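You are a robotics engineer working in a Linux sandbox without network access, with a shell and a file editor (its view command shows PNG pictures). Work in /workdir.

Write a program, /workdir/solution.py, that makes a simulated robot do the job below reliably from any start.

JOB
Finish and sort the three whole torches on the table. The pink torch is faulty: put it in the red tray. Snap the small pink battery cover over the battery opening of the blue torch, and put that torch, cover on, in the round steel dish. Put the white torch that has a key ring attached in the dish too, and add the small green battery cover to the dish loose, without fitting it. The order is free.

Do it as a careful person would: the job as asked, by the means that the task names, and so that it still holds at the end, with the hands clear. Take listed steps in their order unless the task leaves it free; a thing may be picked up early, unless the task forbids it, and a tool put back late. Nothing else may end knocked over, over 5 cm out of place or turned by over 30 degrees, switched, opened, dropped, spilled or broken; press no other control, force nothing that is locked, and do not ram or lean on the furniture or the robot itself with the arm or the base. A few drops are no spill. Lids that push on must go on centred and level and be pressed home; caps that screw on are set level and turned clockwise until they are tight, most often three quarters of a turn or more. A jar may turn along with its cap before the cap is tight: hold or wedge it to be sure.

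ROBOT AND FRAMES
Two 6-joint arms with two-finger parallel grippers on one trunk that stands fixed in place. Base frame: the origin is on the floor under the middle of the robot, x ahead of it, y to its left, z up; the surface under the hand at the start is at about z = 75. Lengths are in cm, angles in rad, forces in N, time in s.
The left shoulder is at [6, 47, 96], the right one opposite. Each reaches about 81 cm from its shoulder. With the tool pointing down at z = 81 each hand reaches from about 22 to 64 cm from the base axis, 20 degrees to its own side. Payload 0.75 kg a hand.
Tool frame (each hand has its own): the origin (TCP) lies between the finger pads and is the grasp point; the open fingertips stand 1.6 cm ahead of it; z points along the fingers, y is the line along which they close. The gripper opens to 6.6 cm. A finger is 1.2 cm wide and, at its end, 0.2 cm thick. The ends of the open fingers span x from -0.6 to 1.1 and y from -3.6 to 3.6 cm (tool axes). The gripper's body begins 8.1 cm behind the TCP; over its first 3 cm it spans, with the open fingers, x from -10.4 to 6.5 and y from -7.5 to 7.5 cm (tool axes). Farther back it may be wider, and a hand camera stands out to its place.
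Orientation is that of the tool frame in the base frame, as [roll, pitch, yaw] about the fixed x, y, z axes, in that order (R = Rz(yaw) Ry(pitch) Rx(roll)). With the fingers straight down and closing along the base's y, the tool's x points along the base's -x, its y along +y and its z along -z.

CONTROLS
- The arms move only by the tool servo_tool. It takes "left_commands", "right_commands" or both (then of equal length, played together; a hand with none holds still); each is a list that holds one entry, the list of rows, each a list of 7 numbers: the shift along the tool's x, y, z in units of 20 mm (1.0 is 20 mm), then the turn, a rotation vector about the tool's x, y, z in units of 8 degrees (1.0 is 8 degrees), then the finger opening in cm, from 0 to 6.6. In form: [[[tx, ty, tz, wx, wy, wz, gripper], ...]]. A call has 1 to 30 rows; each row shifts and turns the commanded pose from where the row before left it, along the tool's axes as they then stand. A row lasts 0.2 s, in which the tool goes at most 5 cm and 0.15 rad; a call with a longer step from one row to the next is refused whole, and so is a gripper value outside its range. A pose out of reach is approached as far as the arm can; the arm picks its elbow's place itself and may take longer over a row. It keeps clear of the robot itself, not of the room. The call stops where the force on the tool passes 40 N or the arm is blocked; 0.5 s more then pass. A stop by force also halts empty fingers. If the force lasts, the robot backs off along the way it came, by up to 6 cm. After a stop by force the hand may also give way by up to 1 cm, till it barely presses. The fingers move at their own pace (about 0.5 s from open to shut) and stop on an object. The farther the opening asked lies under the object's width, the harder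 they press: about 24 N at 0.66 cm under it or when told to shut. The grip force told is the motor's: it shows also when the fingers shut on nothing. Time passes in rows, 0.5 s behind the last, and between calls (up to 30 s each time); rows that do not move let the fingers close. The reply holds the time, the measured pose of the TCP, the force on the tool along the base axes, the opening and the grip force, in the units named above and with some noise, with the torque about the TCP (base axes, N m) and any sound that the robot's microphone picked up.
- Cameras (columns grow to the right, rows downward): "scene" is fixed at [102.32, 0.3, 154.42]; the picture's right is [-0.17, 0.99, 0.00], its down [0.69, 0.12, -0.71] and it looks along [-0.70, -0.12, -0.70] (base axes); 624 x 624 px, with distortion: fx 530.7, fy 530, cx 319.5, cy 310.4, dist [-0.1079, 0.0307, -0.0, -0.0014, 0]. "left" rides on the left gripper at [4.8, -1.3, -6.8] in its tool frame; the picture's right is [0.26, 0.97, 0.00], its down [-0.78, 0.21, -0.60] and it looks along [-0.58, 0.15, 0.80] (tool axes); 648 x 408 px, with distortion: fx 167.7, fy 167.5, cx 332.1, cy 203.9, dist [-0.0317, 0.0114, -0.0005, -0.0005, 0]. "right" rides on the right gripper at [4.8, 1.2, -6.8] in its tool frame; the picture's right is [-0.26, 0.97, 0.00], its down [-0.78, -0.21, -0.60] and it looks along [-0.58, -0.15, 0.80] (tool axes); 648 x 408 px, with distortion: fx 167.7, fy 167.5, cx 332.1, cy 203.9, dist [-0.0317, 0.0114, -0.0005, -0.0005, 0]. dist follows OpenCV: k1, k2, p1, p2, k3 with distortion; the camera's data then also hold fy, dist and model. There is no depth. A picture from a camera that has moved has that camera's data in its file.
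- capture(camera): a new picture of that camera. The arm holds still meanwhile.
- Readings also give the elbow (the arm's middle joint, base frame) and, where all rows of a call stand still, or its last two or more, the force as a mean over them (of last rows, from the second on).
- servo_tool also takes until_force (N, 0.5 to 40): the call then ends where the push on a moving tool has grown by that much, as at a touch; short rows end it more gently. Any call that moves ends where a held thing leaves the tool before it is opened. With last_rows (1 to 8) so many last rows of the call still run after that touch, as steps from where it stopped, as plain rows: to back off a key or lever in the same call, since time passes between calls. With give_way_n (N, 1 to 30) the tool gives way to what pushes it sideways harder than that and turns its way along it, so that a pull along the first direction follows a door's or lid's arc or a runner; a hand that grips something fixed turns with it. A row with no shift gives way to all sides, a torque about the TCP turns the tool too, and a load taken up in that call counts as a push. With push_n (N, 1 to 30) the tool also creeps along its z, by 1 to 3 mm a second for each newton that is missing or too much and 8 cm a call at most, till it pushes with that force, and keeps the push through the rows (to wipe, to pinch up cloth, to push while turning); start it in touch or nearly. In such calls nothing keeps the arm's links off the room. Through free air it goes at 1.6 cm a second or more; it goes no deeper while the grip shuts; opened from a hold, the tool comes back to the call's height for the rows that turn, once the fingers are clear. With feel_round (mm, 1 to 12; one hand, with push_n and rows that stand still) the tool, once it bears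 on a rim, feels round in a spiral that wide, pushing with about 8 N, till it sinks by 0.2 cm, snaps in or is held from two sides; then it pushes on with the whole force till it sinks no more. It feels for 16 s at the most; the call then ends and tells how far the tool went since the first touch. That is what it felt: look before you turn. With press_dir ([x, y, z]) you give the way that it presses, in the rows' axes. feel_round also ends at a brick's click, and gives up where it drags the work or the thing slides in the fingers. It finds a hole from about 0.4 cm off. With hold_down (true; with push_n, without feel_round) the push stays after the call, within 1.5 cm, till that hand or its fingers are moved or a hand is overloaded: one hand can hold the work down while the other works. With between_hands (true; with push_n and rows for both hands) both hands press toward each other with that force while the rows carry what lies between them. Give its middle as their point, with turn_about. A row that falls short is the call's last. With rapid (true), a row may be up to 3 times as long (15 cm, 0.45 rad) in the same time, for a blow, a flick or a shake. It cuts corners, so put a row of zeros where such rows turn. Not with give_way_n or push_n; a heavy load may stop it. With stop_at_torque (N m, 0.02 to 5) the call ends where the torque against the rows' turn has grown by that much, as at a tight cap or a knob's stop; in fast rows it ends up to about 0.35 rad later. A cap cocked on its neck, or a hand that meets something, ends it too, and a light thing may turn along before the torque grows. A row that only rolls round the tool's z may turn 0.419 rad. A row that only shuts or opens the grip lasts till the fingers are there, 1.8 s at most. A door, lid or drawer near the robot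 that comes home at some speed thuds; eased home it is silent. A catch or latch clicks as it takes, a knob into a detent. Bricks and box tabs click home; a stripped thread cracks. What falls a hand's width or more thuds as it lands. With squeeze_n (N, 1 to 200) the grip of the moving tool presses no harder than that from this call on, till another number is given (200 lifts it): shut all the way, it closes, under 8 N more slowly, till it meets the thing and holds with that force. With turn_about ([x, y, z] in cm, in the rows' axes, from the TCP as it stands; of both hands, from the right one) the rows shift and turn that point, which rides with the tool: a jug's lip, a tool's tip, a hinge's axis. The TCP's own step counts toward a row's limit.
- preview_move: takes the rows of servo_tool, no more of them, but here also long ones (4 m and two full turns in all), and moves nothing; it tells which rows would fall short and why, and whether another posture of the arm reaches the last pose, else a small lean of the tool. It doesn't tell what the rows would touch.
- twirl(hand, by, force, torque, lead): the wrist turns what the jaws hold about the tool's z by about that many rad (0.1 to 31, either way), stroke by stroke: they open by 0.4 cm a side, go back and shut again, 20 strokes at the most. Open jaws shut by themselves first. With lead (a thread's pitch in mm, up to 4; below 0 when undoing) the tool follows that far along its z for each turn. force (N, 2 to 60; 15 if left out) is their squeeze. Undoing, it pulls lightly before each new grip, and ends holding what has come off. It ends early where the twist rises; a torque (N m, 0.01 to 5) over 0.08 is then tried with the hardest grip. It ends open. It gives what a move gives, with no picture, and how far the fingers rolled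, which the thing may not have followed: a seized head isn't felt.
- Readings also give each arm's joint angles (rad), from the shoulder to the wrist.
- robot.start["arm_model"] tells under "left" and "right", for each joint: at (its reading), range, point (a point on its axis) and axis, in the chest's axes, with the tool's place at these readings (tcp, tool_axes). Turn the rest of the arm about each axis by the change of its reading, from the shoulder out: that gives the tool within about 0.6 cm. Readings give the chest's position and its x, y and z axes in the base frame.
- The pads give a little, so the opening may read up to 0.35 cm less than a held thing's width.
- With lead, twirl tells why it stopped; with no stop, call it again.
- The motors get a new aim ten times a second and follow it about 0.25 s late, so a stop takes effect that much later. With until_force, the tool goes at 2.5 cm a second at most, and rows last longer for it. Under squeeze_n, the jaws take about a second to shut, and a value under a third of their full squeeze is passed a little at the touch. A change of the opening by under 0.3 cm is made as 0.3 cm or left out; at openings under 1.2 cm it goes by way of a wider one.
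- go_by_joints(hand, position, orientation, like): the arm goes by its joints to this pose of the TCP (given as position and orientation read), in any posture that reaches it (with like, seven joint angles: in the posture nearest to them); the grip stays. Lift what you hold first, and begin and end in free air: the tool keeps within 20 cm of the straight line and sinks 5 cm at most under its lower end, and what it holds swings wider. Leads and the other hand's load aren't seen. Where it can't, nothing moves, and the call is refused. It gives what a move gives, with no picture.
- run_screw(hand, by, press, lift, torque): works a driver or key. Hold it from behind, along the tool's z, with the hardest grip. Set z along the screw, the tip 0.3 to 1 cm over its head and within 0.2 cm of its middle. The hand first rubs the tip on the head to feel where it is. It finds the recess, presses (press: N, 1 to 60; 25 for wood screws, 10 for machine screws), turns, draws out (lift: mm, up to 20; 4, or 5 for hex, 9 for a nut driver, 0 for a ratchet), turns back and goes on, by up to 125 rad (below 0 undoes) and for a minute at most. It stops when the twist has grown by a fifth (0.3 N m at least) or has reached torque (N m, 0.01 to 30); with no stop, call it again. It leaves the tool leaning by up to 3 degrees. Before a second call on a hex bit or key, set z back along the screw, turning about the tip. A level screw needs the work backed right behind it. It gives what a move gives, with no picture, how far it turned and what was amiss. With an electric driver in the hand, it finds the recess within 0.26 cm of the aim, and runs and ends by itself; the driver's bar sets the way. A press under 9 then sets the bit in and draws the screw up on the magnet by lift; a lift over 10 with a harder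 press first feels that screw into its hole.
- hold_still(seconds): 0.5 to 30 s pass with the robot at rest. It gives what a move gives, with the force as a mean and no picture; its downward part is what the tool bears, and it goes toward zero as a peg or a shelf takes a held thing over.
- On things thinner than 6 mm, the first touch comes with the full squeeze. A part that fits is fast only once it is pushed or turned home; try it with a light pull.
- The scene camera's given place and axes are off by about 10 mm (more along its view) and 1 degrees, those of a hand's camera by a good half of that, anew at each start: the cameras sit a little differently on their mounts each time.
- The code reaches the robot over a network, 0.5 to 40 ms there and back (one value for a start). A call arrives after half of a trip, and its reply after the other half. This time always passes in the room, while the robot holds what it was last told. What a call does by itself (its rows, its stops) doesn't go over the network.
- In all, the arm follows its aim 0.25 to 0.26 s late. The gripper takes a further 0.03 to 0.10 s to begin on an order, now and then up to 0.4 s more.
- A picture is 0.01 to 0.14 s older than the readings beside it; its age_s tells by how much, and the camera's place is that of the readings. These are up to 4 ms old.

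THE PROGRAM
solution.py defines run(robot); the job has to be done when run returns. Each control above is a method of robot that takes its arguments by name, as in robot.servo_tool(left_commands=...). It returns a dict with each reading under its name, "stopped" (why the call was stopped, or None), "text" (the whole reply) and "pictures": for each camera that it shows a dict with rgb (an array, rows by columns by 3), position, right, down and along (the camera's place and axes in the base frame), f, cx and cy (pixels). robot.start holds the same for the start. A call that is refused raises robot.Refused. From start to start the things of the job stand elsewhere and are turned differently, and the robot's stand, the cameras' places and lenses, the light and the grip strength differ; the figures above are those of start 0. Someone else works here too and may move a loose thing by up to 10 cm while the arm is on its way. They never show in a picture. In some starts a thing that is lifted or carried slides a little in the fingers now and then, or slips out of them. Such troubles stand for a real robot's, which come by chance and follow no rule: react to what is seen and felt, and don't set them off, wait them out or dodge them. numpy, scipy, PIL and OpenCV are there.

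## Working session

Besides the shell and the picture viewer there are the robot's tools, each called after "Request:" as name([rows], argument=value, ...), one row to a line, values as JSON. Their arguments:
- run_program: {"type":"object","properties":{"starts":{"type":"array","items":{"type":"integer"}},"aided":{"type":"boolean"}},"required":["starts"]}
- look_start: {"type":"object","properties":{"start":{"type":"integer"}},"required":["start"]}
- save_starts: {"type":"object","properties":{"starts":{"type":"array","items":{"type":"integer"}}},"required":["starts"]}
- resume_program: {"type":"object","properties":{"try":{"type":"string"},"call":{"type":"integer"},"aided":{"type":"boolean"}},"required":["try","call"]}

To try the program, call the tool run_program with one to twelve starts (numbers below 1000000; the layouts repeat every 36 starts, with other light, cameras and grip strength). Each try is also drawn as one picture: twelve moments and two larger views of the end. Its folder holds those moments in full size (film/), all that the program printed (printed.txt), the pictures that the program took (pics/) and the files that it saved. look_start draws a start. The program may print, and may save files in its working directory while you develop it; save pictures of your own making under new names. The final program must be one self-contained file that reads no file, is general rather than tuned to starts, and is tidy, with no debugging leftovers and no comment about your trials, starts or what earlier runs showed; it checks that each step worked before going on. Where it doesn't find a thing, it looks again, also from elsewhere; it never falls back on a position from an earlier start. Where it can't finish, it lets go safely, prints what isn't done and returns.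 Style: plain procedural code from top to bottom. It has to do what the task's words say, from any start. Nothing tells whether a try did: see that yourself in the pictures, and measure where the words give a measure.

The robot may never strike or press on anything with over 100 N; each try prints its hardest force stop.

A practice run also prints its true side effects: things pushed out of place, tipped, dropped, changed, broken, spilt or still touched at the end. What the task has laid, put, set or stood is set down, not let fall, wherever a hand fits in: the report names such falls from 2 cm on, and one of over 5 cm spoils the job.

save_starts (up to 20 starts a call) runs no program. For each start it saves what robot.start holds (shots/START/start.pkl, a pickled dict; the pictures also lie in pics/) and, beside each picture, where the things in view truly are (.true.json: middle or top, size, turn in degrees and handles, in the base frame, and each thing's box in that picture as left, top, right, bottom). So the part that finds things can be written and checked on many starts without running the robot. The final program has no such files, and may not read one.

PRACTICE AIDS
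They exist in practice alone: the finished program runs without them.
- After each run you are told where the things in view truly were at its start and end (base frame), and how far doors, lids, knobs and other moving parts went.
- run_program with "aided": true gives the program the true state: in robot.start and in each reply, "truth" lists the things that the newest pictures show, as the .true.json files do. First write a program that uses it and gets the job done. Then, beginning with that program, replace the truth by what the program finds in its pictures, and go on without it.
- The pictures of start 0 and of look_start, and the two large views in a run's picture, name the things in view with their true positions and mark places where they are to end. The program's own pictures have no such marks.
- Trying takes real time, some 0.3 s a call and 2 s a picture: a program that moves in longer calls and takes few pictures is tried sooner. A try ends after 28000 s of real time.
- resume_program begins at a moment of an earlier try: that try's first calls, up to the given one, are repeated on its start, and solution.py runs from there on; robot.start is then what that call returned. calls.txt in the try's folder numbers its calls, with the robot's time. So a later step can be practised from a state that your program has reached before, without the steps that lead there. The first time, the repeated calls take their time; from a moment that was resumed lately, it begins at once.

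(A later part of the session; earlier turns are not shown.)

```bash
cd /workdir; cat final.sh; ./final.sh; wc solution.py; awk 'length>120' solution.py | head; grep -n "trace\|SKIP\|LOG\|save(" solution.py; sed -n 1,400p solution.py
```

```text
#!/bin/bash
cd /workdir/dev; cat geo.py kin.py arm.py reg.py fing.py shape.py models.py col.py find.py see.py plan.py act.py job.py | grep -v -E '^\s*trace\(|# trace$' > ${1:-../solution.py}; cd ..; python -m py_compile ${1:-solution.py}
 1893 11890 93866 solution.py
"""Finishes and sorts three torches with two arms.

The pink torch goes into the red tray; the green cover, the white torch and the blue torch go into the steel
dish, the blue one after its pink cover has been snapped on.

The arms' readings are millimetres off, so every picture from a hand is located on the table's print, and the
hand's true place is taken from that. Things are found by colour and silhouette and measured by their outline.

All state is kept in plain dicts:
  world   the robot, its "arms", the "things", the "map" of located pictures and the "sounds" heard so far
  arm     readings, the commanded "aim", what has been learnt about its errors, and its "load"
  thing   shape and colour, its "pose" (None while unknown) and the "vessel" it has been put in
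  load    a grip, with the held "thing" and that thing's "pose" in the tool's frame
  view    a picture with its lens and "pose"
Poses are 4 x 4 matrices in the base frame unless told otherwise; lengths are in cm, angles in rad.
"""
from itertools import product

import cv2
import numpy as np
from scipy.interpolate import PchipInterpolator
from scipy.ndimage import gaussian_filter1d
from scipy.optimize import least_squares
from scipy.spatial import cKDTree
from scipy.spatial.transform import Rotation

TABLE = 75.0            # height of the table top (cm)


# ---------------------------------------------------------------- poses and cameras

def frame(position, rotation=None):
    """A 4 x 4 pose."""
    pose = np.eye(4)
    pose[:3, 3] = position
    if rotation is not None:
        pose[:3, :3] = rotation
    return pose


def turn(vector):
    return Rotation.from_rotvec(vector).as_matrix()


def nudged(pose, step):
    """The pose shifted by step[:3] and turned in place by step[3:], both in the outer axes."""
    return frame(pose[:3, 3] + step[:3], turn(step[3:6]) @ pose[:3, :3])


def gap(start, end):
    """The step that takes one pose to the other (see nudged)."""
    spin = Rotation.from_matrix(end[:3, :3] @ start[:3, :3].T).as_rotvec()
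    return np.r_[end[:3, 3] - start[:3, 3], spin]


def distance(pose, other):
    """How far apart two poses are, seen from above."""
    return np.linalg.norm(pose[:2, 3] - other[:2, 3])


def carry(pose, points):
    return np.asarray(points, float) @ pose[:3, :3].T + pose[:3, 3]


def inv(pose):
    return frame(-pose[:3, :3].T @ pose[:3, 3], pose[:3, :3].T)


def make_view(picture):
    """A picture with its lens and the pose that the robot gives for its camera."""
    axes = np.column_stack([picture["right"], picture["down"], picture["along"]])
    pose = frame(picture["position"], Rotation.from_matrix(axes).as_matrix())
    lens = np.array([[picture["f"], 0, picture["cx"]],
                     [0, picture.get("fy", picture["f"]), picture["cy"]], [0, 0, 1]], float)
    return {"rgb": np.ascontiguousarray(picture["rgb"]), "lens": lens, "given": pose, "pose": pose.copy(),
            "dist": np.array(picture.get("dist", np.zeros(5)), float)}


def project(view, points, pose=None):
    """Pixels of points; those behind the camera land far outside the picture."""
    local = carry(inv(view["pose"] if pose is None else pose), points)
    depth = np.maximum(local[..., 2], 1e-3)
    x, y = np.clip(local[..., 0] / depth, -4, 4), np.clip(local[..., 1] / depth, -4, 4)
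    k1, k2, p1, p2, k3 = view["dist"]
    r2 = x * x + y * y
    radial = 1 + r2 * (k1 + r2 * (k2 + r2 * k3))
    u = x * radial + 2 * p1 * x * y + p2 * (r2 + 2 * x * x)
    v = y * radial + p1 * (r2 + 2 * y * y) + 2 * p2 * x * y
    lens = view["lens"]
    return np.stack([lens[0, 0] * u + lens[0, 2], lens[1, 1] * v + lens[1, 2]], -1)


def rays(view, pixels):
    """Viewing directions of pixels in the camera's axes, at depth 1."""
    pixels = np.asarray(pixels, float).reshape(-1, 1, 2)
    flat = cv2.undistortPointsIter(pixels, view["lens"], view["dist"], None, None,
                                   (cv2.TERM_CRITERIA_COUNT, 30, 0))[:, 0]
    return np.c_[flat, np.ones(len(flat))]


def on_level(pose, directions, z):
    """Where the rays of a camera meet the level z."""
    outward = directions @ pose[:3, :3].T
    reach = (z - pose[2, 3]) / np.minimum(outward[:, 2], -1e-3)
    return pose[:3, 3] + outward * reach[:, None]


def sample(image, pixels):
    pixels = pixels.astype(np.float32)
    return cv2.remap(image, pixels[..., 0], pixels[..., 1], cv2.INTER_LINEAR, borderMode=cv2.BORDER_REPLICATE)


def inside(view, pixels, margin=2):
    height, width = view["rgb"].shape[:2]
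    return ((pixels[..., 0] > margin) & (pixels[..., 0] < width - 1 - margin)
            & (pixels[..., 1] > margin) & (pixels[..., 1] < height - 1 - margin))


def level_grid(corner, shape, cell, z):
    """Points of a grid on the level z: rows go along x, columns along y."""
    x, y = np.meshgrid(corner[0] + cell * np.arange(shape[0]), corner[1] + cell * np.arange(shape[1]), indexing="ij")
    return np.stack([x, y, np.full_like(x, z)], -1)


# ---------------------------------------------------------------- arm kinematics

def make_chain(start, side):
    """The arm's six real joints in the base frame."""
    model = start["arm_model"][side]
    chest = frame(start["chest position"], np.array(start["chest axes"], float).T)
    real = [i for i, axis in enumerate(model["axis"]) if np.linalg.norm(axis) > 0.5]
    axes = np.array(model["axis"], float)[real] @ chest[:3, :3].T
    tool = frame(model["tcp"], Rotation.from_matrix(np.array(model["tool_axes"], float).T).as_matrix())
    return {"real": real, "at": np.array(model["at"])[real], "range": np.array(model["range"])[real],
            "points": carry(chest, np.array(model["point"])[real]), "tool": chest @ tool,
            "axes": axes / np.linalg.norm(axes, axis=1, keepdims=True)}


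def forward(chain, angles):
    """The tool's pose at these joint angles, its Jacobian (cm and rad per rad) and the places of the joints."""
    moved, points, axes = np.eye(4), [], []
    for point, axis, change in zip(chain["points"], chain["axes"], angles - chain["at"]):
        points.append(carry(moved, point))
        axes.append(moved[:3, :3] @ axis)
        spin = cv2.Rodrigues(axis * change)[0]
        moved = moved @ frame(point - spin @ point, spin)
    tool = moved @ chain["tool"]
    return tool, np.c_[np.cross(axes, tool[:3, 3] - np.array(points)), axes].T, points


def solve_joints(chain, pose, seed):
    """Joint angles near the seed that give the pose, or None."""
    angles, weight = np.array(seed, float), np.array([1, 1, 1, 20, 20, 20])
    for _ in range(40):
        tool, jacobian, _ = forward(chain, angles)
        miss = gap(tool, pose) * weight
        if np.linalg.norm(miss) < 0.003:
            return angles
        jacobian = jacobian * weight[:, None]
        step = np.linalg.solve(jacobian.T @ jacobian + 0.5 * np.eye(6), jacobian.T @ miss)
        angles += step / max(1, np.abs(step).max() / 0.4)
    return None


# ---------------------------------------------------------------- moving an arm
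# The joints are soft and have friction: a joint rests `sag` off its aim, and trails it by `band`
# against the way it last went. Both are learnt while moving and taken out of the commands.
# `drift` is the step from the pose that is read to where the hand camera shows the tool to be.

STRAIGHT_DOWN = np.diag([-1.0, 1.0, -1.0])
JOINT_STEP = np.array([0.05, 0.045, 0.06, 0.09, 0.09, 0.13])      # rad in one row
WIDE = 6.6


def make_arm(robot, side, sounds):
    chain = make_chain(robot.start, side)
    arm = {"robot": robot, "side": side, "chain": chain, "joints": chain["at"], "grip": WIDE, "drift": np.zeros(6),
           "sag": np.array([0, 0.012, 0.005, 0, 0, 0]), "band": np.array([3, 17, 9, 7, 4, 3]) / 1000,
           "doubt": np.tile(np.diag([0.008, 0.004]) ** 2, (6, 1, 1)), "sounds": sounds, "load": None}
    take_readings(arm, robot.start)
    arm["aim"] = arm["read"]
    arm["mount"] = arm["given mount"] = inv(arm["read"]) @ make_view(robot.start["pictures"][side])["given"]
    return arm


def take_readings(arm, reply):
    side = arm["side"]
    arm["read"] = frame(reply[side + "_position"], Rotation.from_euler("xyz", reply[side + "_orientation"]).as_matrix())
    angles = np.array(reply[side + "_joint angles"])[arm["chain"]["real"]]
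    solved = solve_joints(arm["chain"], arm["read"], angles)
    arm["joints"] = angles if solved is None else solved
    arm["opening"], arm["force"] = reply[side + "_opening"], np.array(reply[side + "_force"])


def tool_pose(arm):
    """Where the tool truly is."""
    return nudged(arm["read"], arm["drift"])


def hand(position, yaw, lean=(0, 0)):
    """A tool pose: fingers down and turned by yaw, then leant so that they point toward lean (x, y in rad)."""
    return frame(position, turn([lean[1], -lean[0], 0]) @ turn([0, 0, yaw]) @ STRAIGHT_DOWN)


def yaw_and_lean(pose):
    along = pose[:3, 2]
    flat = np.linalg.norm(along[:2])
    lean = along[:2] / max(flat, 1e-9) * np.arctan2(flat, -along[2])
    upright = turn([-lean[1], lean[0], 0]) @ pose[:3, :3] @ STRAIGHT_DOWN
    return np.arctan2(upright[1, 0], upright[0, 0]), lean


def wrapped(angle):
    return (angle + np.pi) % (2 * np.pi) - np.pi


def raised(pose, height):
    return frame(pose[:3, 3] + [0, 0, height], pose[:3, :3])


def backed(pose, length):
    return pose @ frame([0, 0, -length])


def within_range(chain, angles, margin):
    return angles is not None and bool(np.all((angles > chain["range"][:, 0] + margin)
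                                              & (angles < chain["range"][:, 1] - margin)))


def shoulder(arm):
    """Where the arm's upright axis stands."""
    return arm["chain"]["points"][0, :2]


def stretch(arm, pose):
    """How far the wrist is from the shoulder at a tool pose, as a share of the straight arm."""
    root, elbow, _, wrist = arm["chain"]["points"][1:5]
    back = carry(inv(arm["chain"]["tool"]), wrist)
    length = np.linalg.norm(elbow - root) + np.linalg.norm(wrist - elbow)
    return np.linalg.norm(carry(pose, back) - root) / length


def is_untwisted(angles):
    """Whether the wrist is bent its usual way, clear of the straight posture in which it flips."""
    return angles[4] > 0.2 and abs(angles[3]) < 1.6


def joints_for(arm, pose):
    """The joint angles for a tool pose, or None where it is out of reach."""
    chain = arm["chain"]
    if stretch(arm, pose) > 0.985:
        return None
    outward = pose[:2, 3] - shoulder(arm)
    seed = np.array([np.arctan2(outward[1], outward[0]) * chain["axes"][0, 2], 0.5, 1.4, 0, 1.2, 0])
    upright = forward(chain, seed)
    seed[5] = wrapped(yaw_and_lean(pose)[0] - yaw_and_lean(upright[0])[0]) * np.sign(upright[1][5, 5])
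    angles = solve_joints(chain, pose, seed)
    if angles is None or not is_untwisted(angles):
        return None
    angles[5] = wrapped(angles[5])
    margins = np.r_[[0.12] * 5, 0.05 + 0.08 / np.sin(angles[4])]        # a nearly straight wrist magnifies errors
    return angles if within_range(chain, angles, margins) else None


def lowest_point(load, tool):
    return carry(tool @ load["pose"], load["thing"]["shape"]["skin"])[:, 2].min()


def joint_path(arm, start, angles, end, step):
    """Joint angles along the straight way between two read poses, with the wrist turning whichever way its
    range allows and the hand rising where that would make its load dip; None where there is no such way."""
    load = arm["load"]
    (yaw, lean), (end_yaw, end_lean) = yaw_and_lean(start), yaw_and_lean(end)
    short = wrapped(end_yaw - yaw)
    for swing in (short, short - np.copysign(2 * np.pi, short)):
        count = int(np.ceil(max(np.linalg.norm(end[:3, 3] - start[:3, 3]) / step, abs(swing) / 0.12,
                                np.linalg.norm(end_lean - lean) / 0.07, 1)))
        path = [angles]
        for part in np.arange(1, count + 1) / count:
            pose = hand(start[:3, 3] + part * (end[:3, 3] - start[:3, 3]), yaw + part * swing,
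                        lean + part * (end_lean - lean))
            if load:
                level = (1 - part) * lowest_point(load, start) + part * lowest_point(load, end)
                pose = raised(pose, max(level - lowest_point(load, pose), 0))
            solved = solve_joints(arm["chain"], pose, path[-1])
            if not (within_range(arm["chain"], solved, 0.01) or part < 0.2 and solved is not None):
                break
            pieces = int(np.ceil(max(np.max(np.abs(solved - path[-1]) / JOINT_STEP), 1)))
            path += list(np.linspace(path[-1], solved, pieces + 1)[1:])
        else:
            return path[1:]
    return None


def rows_between(start, aims, grip):
    """servo_tool rows that take the commanded pose through the aims, and the pose after each row."""
    rows, poses = [], []
    for aim in aims:
        whole = gap(start, aim)
        count = int(np.ceil(max(np.linalg.norm(whole[:3]) / 4.8, np.linalg.norm(whole[3:]) / 0.145, 1)))
        for _ in range(count):
            step = start[:3, :3].T @ (whole / count).reshape(2, 3).T
            rows.append([*map(float, step[:, 0] / 2), *map(float, step[:, 1] / np.radians(8)), float(grip)])
            start = nudged(start, whole / count)
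            poses.append(start)
    return rows, poses


def send(arm, aims, **options):
    """Commands the aims one after the other; tells whether all were played."""
    rows, poses = rows_between(arm["aim"], aims, arm["grip"])
    for first in range(0, len(rows), 30):
        try:
            reply = arm["robot"].servo_tool(**{arm["side"] + "_commands": [rows[first:first + 30]]}, **options)
        except arm["robot"].Refused:
            return False
        take_readings(arm, reply)
        arm["aim"] = poses[:first + 30][-1]
        arm["sounds"] += [line for line in reply["text"].splitlines() if line.startswith("heard")]
        if reply["stopped"] or "out of reach" in reply["text"]:
            arm["aim"] = arm["read"] if reply["stopped"] else forward(arm["chain"], arm["joints"] - arm["sag"])[0]
            arm["doubt"][:, 0, 0] += 0.01 ** 2
            return False
    return True


def follow(arm, path):
    """Leads the joints along a path, ahead by their friction, then eases the aims to where they rest."""
    start, anchor, way, aims = arm["joints"], arm["joints"], np.zeros(6), []
    for angles in path:
        moving = np.abs(angles - anchor) > 0.0008
        way = np.where(moving, np.sign(angles - anchor), way)
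        anchor = np.where(moving, angles, anchor)
        led = angles - arm["sag"] + way * arm["band"]
        aims.append(forward(arm["chain"], led)[0])
    if not send(arm, aims + [aims[-1]] * 3 + [forward(arm["chain"], path[-1] - arm["sag"])[0]]):
        return False
    travel = min(np.abs(path[-1] - start)[:5].max(), 0.5)
    arm["doubt"] += np.diag([0.02 * travel + 0.0005, 0.004 * travel + 0.0002]) ** 2
    for joint in np.flatnonzero(way):
        sight, doubt = np.array([1, -way[joint]]), arm["doubt"][joint]
        surprise = arm["joints"][joint] - path[-1][joint]
        gain = doubt @ sight / (sight @ doubt @ sight + 0.002 ** 2)
        arm["sag"][joint] += gain[0] * surprise
        arm["band"][joint] = max(arm["band"][joint] + gain[1] * surprise, 0.001)
        doubt -= np.outer(gain, sight @ doubt)
    return True


def move(arm, *poses, step=2.0):
    """Takes the tool through true poses in straight lines; tells whether it got through."""
    start, path = arm["read"], [arm["joints"]]
    for pose in poses:
        end = nudged(pose, -arm["drift"])
        piece = joint_path(arm, start, path[-1], end, step)
        if piece is None:
            return False
        start, path = end, path + piece
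    return follow(arm, path[1:])


def settle(arm, pose, tolerance=0.08, moves=3):
    """Moves to a pose again and again until the readings agree with it; tells whether the moves got through."""
    for _ in range(moves):
        if not move(arm, pose):
            return False
        if np.linalg.norm(gap(tool_pose(arm), pose)[:3]) < tolerance:
            break
    return True


def creep(arm, pose):
    """Edges down to a nearby pose in small corrections, which friction upsets least."""
    for _ in range(12):
        miss = gap(tool_pose(arm), pose)
        if np.linalg.norm(miss[:2]) < 0.05 and miss[2] > -0.12:
            return
        step = np.r_[0.5 * miss[:2], np.clip(0.6 * miss[2], -0.2, 0.15), 0.15 * miss[3:]]
        if not send(arm, [nudged(arm["aim"], step)]):
            return


def relax(arm):
    """Stops pushing on whatever the tool touches."""
    follow(arm, [arm["joints"]])


def set_grip(arm, opening, squeeze=200):
    """Opens or shuts the fingers, with the arm at rest."""
    arm["grip"] = min(opening, WIDE)
    if not send(arm, [arm["aim"]] * (3 if squeeze > 8 else 8), squeeze_n=squeeze):
        relax(arm)


# ---------------------------------------------------------------- locating cameras by the table's print

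def print_of(view):
    """The warm print of the table against its cool ground; glare and grey things cancel out."""
    if "print" not in view:
        rgb = view["rgb"].astype(np.float32)
```

```bash
cd /workdir; sed -n 400,745p solution.py
```

```text
        rgb = view["rgb"].astype(np.float32)
        view["print"] = cv2.GaussianBlur(np.clip(rgb[..., 0] - rgb[..., 2], -30, 110), (0, 0), 0.6)
    return view["print"]


def top_view(view, grid):
    """The print seen from straight above, and the size (cm) of a pixel there: infinite where unseen."""
    pixels = project(view, grid)
    cell = grid[1, 0, 0] - grid[0, 0, 0]
    du, dv = np.gradient(pixels[..., 0], cell), np.gradient(pixels[..., 1], cell)
    area = np.abs(du[0] * dv[1] - du[1] * dv[0])
    spread = np.sqrt(du[0] ** 2 + du[1] ** 2 + dv[0] ** 2 + dv[1] ** 2)
    coarse = spread / np.maximum(area, 1e-6)
    image = sample(print_of(view), pixels)
    return image - cv2.GaussianBlur(image, (0, 0), 1.5 / cell), np.where(inside(view, pixels), coarse, np.inf)


def match_views(view, other, search):
    """Pixel pairs that show the same bit of table in both views, looked for within `search` cm."""
    height = min(view["pose"][2, 3], other["pose"][2, 3]) - TABLE
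    cell = float(np.clip(height / 130, 0.08, 0.2))
    lower = view if view["pose"][2, 3] < other["pose"][2, 3] else other
    middle = lower["pose"][:2, 3] + 0.4 * height * lower["pose"][:2, 2]
    count = int(2 * min(2.0 * height, 45) / cell)
    grid = level_grid(middle - count * cell / 2, (count, count), cell, TABLE)
    image, coarse = top_view(view, grid)
    other_image, other_coarse = top_view(other, grid)
    half, reach = 16, int(search / cell) + 2
    window = np.ones((2 * half + 1, 2 * half + 1), np.uint8)
    usable = cv2.erode((np.maximum(coarse, other_coarse) < 0.6).astype(np.uint8), window)
    here, there = [], []
    for i in range(half + reach, count - half - reach, 18):
        for j in range(half + reach, count - half - reach, 18):
            patch = image[i - half:i + half + 1, j - half:j + half + 1]
            if not usable[i, j] or patch.std() < 5:
                continue
            wide = half + reach
            score = cv2.matchTemplate(other_image[i - wide:i + wide + 1, j - wide:j + wide + 1], patch,
                                      cv2.TM_CCOEFF_NORMED)
            a, b = np.unravel_index(score.argmax(), score.shape)
            if score[a, b] < 0.65 or not (0 < a < 2 * reach and 0 < b < 2 * reach):
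                continue
            peak = score[a - 1:a + 2, b - 1:b + 2].astype(float)
            mixed = (peak[0, 0] + peak[2, 2] - peak[0, 2] - peak[2, 0]) / 4
            bend = -np.array([[peak[0, 1] + peak[2, 1] - 2 * peak[1, 1], mixed],
                              [mixed, peak[1, 0] + peak[1, 2] - 2 * peak[1, 1]]])
            weak, strong = np.linalg.eigvalsh(bend)
            if weak < 0.1 * strong or weak <= 0:
                continue
            fine = np.linalg.solve(bend, [(peak[2, 1] - peak[0, 1]) / 2, (peak[1, 2] - peak[1, 0]) / 2])
            here.append(grid[i, j])
            there.append(grid[i, j] + cell * np.array([a - reach + fine[0], b - reach + fine[1], 0]))
    if not here:
        return np.zeros((0, 2)), np.zeros((0, 2))
    return project(view, np.array(here)), project(other, np.array(there))


def transfer_errors(view, pose, other_pose, pixels, other_rays):
    """How far (px) table points seen by another camera land from their matches in the view."""
    return project(view, on_level(other_pose, other_rays, TABLE), pose) - pixels


def robust(errors, scale):
    """Errors rescaled so that their squares add up to a Cauchy loss."""
    size2 = (errors ** 2).sum(-1, keepdims=True) / scale ** 2 + 1e-9
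    return (errors / scale * np.sqrt(np.log1p(size2) / size2)).ravel()


def locate(view, others, search):
    """Refines the view's pose against views already located; returns how many matches agree with it."""
    agreeing = 0
    for reach, scale in ((search, 3.0), (min(search, 1.0), 1.0), (0.3, 0.5)):
        pixels, points = [], []
        for other in others:
            here, there = match_views(view, other, reach)
            if len(here):
                pixels.append(here)
                points.append(on_level(other["pose"], rays(other, there), TABLE))
        if sum(map(len, pixels)) < 10:
            return 0
        pixels, points = np.vstack(pixels), np.vstack(points)
        start, first = view["pose"], np.zeros(6)
        if reach > 1.0:
            found, spin, shift, _ = cv2.solvePnPRansac(points, pixels, view["lens"], view["dist"],
                                                       iterationsCount=1000, reprojectionError=3.0,
                                                       flags=cv2.SOLVEPNP_SQPNP)
            if found:
                first = gap(start, inv(frame(shift.ravel(), turn(spin.ravel()))))
            if np.linalg.norm(first[:3]) > 6 or np.linalg.norm(first[3:]) > 0.25:
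                first = np.zeros(6)

        def misfit(step):
            errors = project(view, points, nudged(start, step)) - pixels
            return np.r_[robust(errors, scale), step[:3] / 2, step[3:] / 0.1]

        view["pose"] = nudged(start, least_squares(misfit, first, x_scale=[1, 1, 1, .05, .05, .05], method="lm").x)
        agreeing = int((np.linalg.norm(project(view, points) - pixels, axis=1) < 1.0).sum())
    return agreeing


def adjust(views, slack):
    """Refines all poses together, so that the table comes out level; slack holds each view's
    likely distance from its given pose (cm and rad)."""
    pairs = []
    for i, view in enumerate(views):
        for j in range(i):
            here, there = match_views(view, views[j], 0.4)
            if len(here) >= 10:
                pairs.append((i, j, here, there, rays(view, here), rays(views[j], there)))
    for _ in range(8):
        normal, slope = np.zeros((6 * len(views),) * 2), np.zeros(6 * len(views))
        for i, view in enumerate(views):
            weight = np.repeat(slack[i], 3) ** -2.0
            normal[6 * i:6 * i + 6, 6 * i:6 * i + 6] += np.diag(weight)
            slope[6 * i:6 * i + 6] += weight * gap(view["given"], view["pose"])
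        for i, j, here, there, rays_here, rays_there in pairs:
            def errors(step):
                one, two = nudged(views[i]["pose"], step[:6]), nudged(views[j]["pose"], step[6:])
                forth = transfer_errors(views[i], one, two, here, rays_there)
                back = transfer_errors(views[j], two, one, there, rays_here)
                return forth, back

            forth, back = errors(np.zeros(12))
            coarser = ((forth ** 2).sum(1) < (back ** 2).sum(1))[:, None]
            now = np.where(coarser, forth, back)
            weight = np.repeat(1 / (0.3 ** 2 + (now ** 2).sum(1)), 2) / 4
            jacobian = np.array([(np.where(coarser, *errors(step)) - now).ravel() / 1e-5
                                 for step in np.eye(12) * 1e-5]).T
            index = np.r_[6 * i:6 * i + 6, 6 * j:6 * j + 6]
            normal[np.ix_(index, index)] += jacobian.T @ (weight[:, None] * jacobian)
            slope[index] += jacobian.T @ (weight * now.ravel())
        for view, step in zip(views, np.linalg.solve(normal, -slope).reshape(-1, 6)):
            view["pose"] = nudged(view["pose"], step)


# ---------------------------------------------------------------- where a hand camera sits on its gripper

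# Outline of the finger on the tool's +y side with the jaws shut, as its camera sees it: up the outer
# edge to the tip, across the tip's end, and down the far edge of the pad (tool frame, cm).
FINGER_OUTLINE = np.array([[0.947, 1.365, -1.0], [0.507, 0.043, 1.6], [-0.507, 0.017, 1.6], [-2.12, 0.445, -3.0]])
TIP = 1.6               # the fingertips stand this far ahead of the tool's origin


def finger_edges(opening):
    """Points along both fingers' outlines, a second point a little further along each, and the finger's side."""
    points, onward, sides = [], [], []
    for side in (-1, 1):
        corners = (FINGER_OUTLINE + [0, opening / 2, 0]) * [1, side, 1]
        for first, second, count in zip(corners, corners[1:], (16, 6, 16)):
            for part in np.linspace(0.22, 0.85, count):
                points.append(first + part * (second - first))
                onward.append(first + (part + 0.01) * (second - first))
                sides.append(side)
    return np.array(points), np.array(onward), np.array(sides)


def edge_normals(view, pose, edges):
    """Pixels of the finger edges, and the directions in the picture that lead off the fingers."""
    pixels = project(view, edges[0], pose)
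    along = project(view, edges[1], pose) - pixels
    along /= np.linalg.norm(along, axis=1, keepdims=True)
    return pixels, np.c_[-along[:, 1], along[:, 0]] * edges[2][:, None]


def steepest_rise(image, pixels, normals, reach):
    """For each pixel, how far along its normal the image rises most steeply, and by how much per pixel."""
    offsets = np.arange(-reach - 2, reach + 2.01, 0.25)
    profiles = sample(image, pixels[:, None] + normals[:, None] * offsets[:, None])
    slopes = gaussian_filter1d(profiles, 3, axis=1, order=1, mode="nearest")[:, 7:-7] * 4
    best, rows = slopes[:, 1:-1].argmax(1) + 1, np.arange(len(pixels))
    before, peak, after = (slopes[rows, best + shift] for shift in (-1, 0, 1))
    fine = np.clip((after - before) / np.maximum(2 * (2 * peak - before - after), 1e-6), -1, 1)
    return offsets[7:-7][best] + 0.25 * fine, peak


def fit_mount(shots, given):
    """The camera's pose in the tool frame from (view, opening) pairs that show the dark fingers against
    something lighter, and the share of their edges that it explains."""
    images = [view["rgb"].astype(np.float32).mean(2) for view, _ in shots]
    edges = [finger_edges(opening) for _, opening in shots]
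    span = np.arange(-2.55, 2.56, 0.17)
    shifts = np.stack(np.meshgrid(span, span[6:-6], span), -1).reshape(-1, 3)
    contrast = np.zeros(len(shifts))
    for (view, _), image, edge in zip(shots, images, edges):
        normals = edge_normals(view, given, edge)[1][::2]
        pixels = project(view, edge[0][::2] - shifts[:, None], given)
        soft = cv2.GaussianBlur(np.clip(image, 40, 160), (0, 0), 2.5)
        contrast += (sample(soft, pixels + 3 * normals) - sample(soft, pixels - 3 * normals)).sum(1)
    mount = nudged(given, np.r_[shifts[contrast.argmax()], 0, 0, 0])
    for reach in (6, 3, 2):
        found = []
        for (view, _), image, edge in zip(shots, images, edges):
            pixels, normals = edge_normals(view, mount, edge)
            offsets, strength = steepest_rise(image, pixels, normals, reach)
            found.append((view, edge[0], pixels + normals * offsets[:, None], normals, strength > 4))

        def misses(step):
            return np.concatenate([(((project(view, points, nudged(given, step)) - seen) * normals).sum(1)
                                    + step[6])[clear] for view, points, seen, normals, clear in found])

        step = least_squares(lambda step: np.r_[robust(misses(step)[:, None], 0.4), step[3:6] / 0.004, step[6] / 0.2],
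                             np.r_[gap(given, mount), 0], x_scale=[1, 1, 1, .05, .05, .05, 5]).x
        mount = nudged(given, step)
    return mount, (np.abs(misses(step)) < 0.8).sum() / sum(len(edge[0]) for edge in edges)


# ---------------------------------------------------------------- shapes and their outlines in a picture

def make_shape(sections, squareness, window=()):
    """A body given by its cross-sections (x, half width, bottom, top), and the corners of a dark window in it."""
    sections = np.array(sections, float)
    arc = np.r_[0, np.cumsum(np.linalg.norm(np.diff(sections, axis=0), axis=1))]
    x, half, bottom, top = PchipInterpolator(arc, sections)(np.linspace(0, arc[-1], 48)).T[:, :, None]
    around = np.arange(-1, 34) * np.pi / 16
    cos, sin = (np.sign(c) * np.abs(c) ** (2 / squareness) for c in (np.cos(around), np.sin(around)))
    points = np.stack([x + 0 * cos, half * cos, (top + bottom) / 2 + (top - bottom) / 2 * sin], -1)
    normals = np.cross(np.gradient(points, axis=1), np.gradient(points, axis=0))
    points, normals = points[:, 1:-1], normals[:, 1:-1]
    normals /= np.linalg.norm(normals, axis=-1, keepdims=True) + 1e-12
    ends = np.ones_like(normals[:1]) * [1, 0, 0]
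    return {"points": np.vstack([points[:1], points, points[-1:]]), "normals": np.vstack([-ends, normals, ends]),
            "window": along_edges([*window, *window[:1]], 0.07), "skin": points[np.r_[0:47:3, 47], ::2].reshape(-1, 3),
            "parts": [(1.0, points[np.r_[first:min(first + 6, 47):2, min(first + 6, 47)], ::2].reshape(-1, 3))
                      for first in range(0, 47, 6)]}


def make_vessel(rim, floor, wall_shade):
    """An open vessel given by the corners of its rim and of its floor, anticlockwise from above."""
    rings = np.linspace(floor, rim, 8)
    count = int(np.linalg.norm(rings[-1, 1] - rings[-1, 0]) / 0.4) + 1
    skin = np.linspace(rings, np.roll(rings, 1, axis=1), count, endpoint=False)
    return {"points": np.zeros((0, 0, 3)), "normals": np.zeros((0, 0, 3)), "window": along_edges([*rim, rim[0]], 0.4),
            "skin": skin.reshape(-1, 3), "mouth": np.vstack([skin[:, -1].reshape(-1, 3) * [part, part, 1]
                                                             for part in np.arange(0.1, 1, 0.15)]),
            "parts": [(wall_shade, rings[-1]), (1.0, rings[0])], "floor": np.float32(floor)[:, :2].copy()}


def along_edges(corners, spacing):
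    """Points along a chain of straight edges, clear of the corners, each with the edge's direction."""
    found = [np.zeros((0, 6))]
    for first, second in zip(np.array(corners), np.array(corners)[1:]):
        length = np.linalg.norm(second - first)
        parts = np.linspace(0.2, 0.8, int(0.6 * length / spacing) + 2)[:, None]
        found.append(np.c_[first + parts * (second - first), np.ones_like(parts) * (second - first) / length])
    return np.vstack(found)


def outline(shape, pose, view):
    """The edges of a shape, in its own frame, as the camera sees them: points and directions."""
    eye = carry(inv(pose), view["pose"][:3, 3])
    facing = ((shape["points"] - eye) * shape["normals"]).sum(-1)
    both, found = np.concatenate([shape["points"], shape["normals"]], -1), []
    for here, there in ((np.s_[:-1], np.s_[1:]), (np.s_[:, :-1], np.s_[:, 1:])):
        turning = facing[here] * facing[there] < 0
        part = (facing[here] / (facing[here] - facing[there] + 1e-12))[turning][:, None]
        found.append(both[here][turning] * (1 - part) + both[there][turning] * part)
    found = np.vstack(found)
    along = np.cross(found[:, 3:], found[:, :3] - eye)
    along /= np.linalg.norm(along, axis=1, keepdims=True) + 1e-9
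    toward = eye - shape["window"][:, :3]
    in_view = toward[:, 2] > 0.35 * np.linalg.norm(toward, axis=1)
    return np.vstack([np.c_[found[:, :3], along], shape["window"][in_view]])


def edge_pixels(view, pose, edges):
    """Pixels of edge points, and the directions in the picture that lead off the thing."""
    pixels = project(view, carry(pose, edges[:, :3]))
    along = project(view, carry(pose, edges[:, :3] + 0.02 * edges[:, 3:])) - pixels
    along /= np.linalg.norm(along, axis=1, keepdims=True) + 1e-9
    return pixels, np.c_[-along[:, 1], along[:, 0]]


def fit_pose(shape, pose, view, image_of, slack, reaches=(6, 3, 2, 2)):
    """Moves a shape, within its slack, onto the edges at which image_of(view) falls off.
    Returns the pose and the share of the outline that was found."""
    start, step, slack, image = pose, np.zeros(6), np.array(slack, float), -image_of(view)
    for reach in reaches:
        edges = outline(shape, pose, view)
        pixels, normals = edge_pixels(view, pose, edges)
        offsets, strength = steepest_rise(image, pixels, normals, reach)
        clear = (strength > 7) & inside(view, pixels, 3)
        points, seen, normals = edges[clear, :3], (pixels + normals * offsets[:, None])[clear], normals[clear]

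        def misses(step):
            return ((project(view, carry(nudged(start, step), points)) - seen) * normals).sum(1)

        step = least_squares(lambda step: np.r_[robust(misses(step)[:, None], 0.2 * reach) / 2, step / slack],
                             step, x_scale=[1, 1, 1, .3, .3, .3], method="lm").x
        pose = nudged(start, step)
    return pose, (np.abs(misses(step)) < 0.8).sum() / max(len(edges), 1)


# ---------------------------------------------------------------- the things

# Cross-sections (x, half width, bottom, top) in cm. A torch's x runs from its tail to its lens and its z
# through the battery opening; a cover's x runs from its round end, with the screw hole, to its square end.
TORCH_SECTIONS = [(-3.15, 0.1, -0.18, 0.19), (-3.0, 0.5, -0.66, 0.83), (-2.6, 0.84, -1.16, 1.33),
                  (-2.0, 1.07, -1.44, 1.64), (-1.2, 1.18, -1.52, 1.76), (-0.4, 1.17, -1.54, 1.74),
                  (0.3, 1.06, -1.35, 1.5), (0.8, 1.03, -1.0, 1.21), (1.3, 1.145, -1.0, 1.27),
                  (2.2, 1.3, -1.11, 1.37), (3.15, 1.3, -1.3, 1.44)]
COVER_SECTIONS = [(-1.8, 0.03, 0.01, 0.07), (-1.7, 0.33, -0.03, 0.2), (-1.4, 0.52, -0.04, 0.25),
                  (-0.8, 0.62, -0.1, 0.36), (0.0, 0.635, -0.1, 0.38), (1.0, 0.615, -0.08, 0.35),
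                  (1.65, 0.57, -0.04, 0.29), (1.8, 0.35, -0.04, 0.23)]
OPENING = [(-1.777, 0.414, 1.53), (-0.169, 0.414, 1.53), (-0.169, -0.414, 1.53), (-1.777, -0.414, 1.53)]
TORCH = make_shape(TORCH_SECTIONS, 2.25)
OPEN_TORCH = make_shape(TORCH_SECTIONS, 2.25, OPENING)
COVER = make_shape(COVER_SECTIONS, 2.6)
COVER_TOP = 0.38
SEAT = frame([-1.02, 0, 1.6])                                   # the fitted cover in the torch's frame
UPSIDE_DOWN = frame([0, 0, 0.2], turn([np.pi, 0, 0]))           # a torch rolled over in its own frame


def on_table(x, y, yaw):
    return frame([x, y, TABLE], turn([0, 0, yaw]))


def heading(pose):
    return np.arctan2(pose[1, 0], pose[0, 0])


def is_on_lens(pose):
    return pose[2, 0] < -0.7


def is_lying(pose):
    return abs(pose[2, 1]) > 0.7


def is_hollow_up(pose):
    return pose[2, 2] < 0


# Images in which a thing stands out from what is round it.

def bright_blue(view):
    return view["rgb"][..., 2].astype(np.float32)


def blueness(view):
    red, _, blue = view["rgb"].astype(np.float32).transpose(2, 0, 1)
    return blue + 1.5 * np.maximum(blue - red, 0)


def pinkness(view):
    return view["rgb"].astype(np.float32) @ np.float32([1.5, -3, 1.5])
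```

```bash
cd /workdir; grep -l Traceback runs/*/trace.txt runs/*/printed.txt 2>/dev/null | tail; python -m pyflakes solution.py 2>&1 | head; cp solution.py final_093.py
```

```text
runs/023_start0/trace.txt
runs/045_start12/trace.txt
runs/068_start64/trace.txt
runs/023_start0/printed.txt
runs/045_start12/printed.txt
runs/068_start64/printed.txt
runs/089_start2046/printed.txt
python3.13: No module named pyflakes
```

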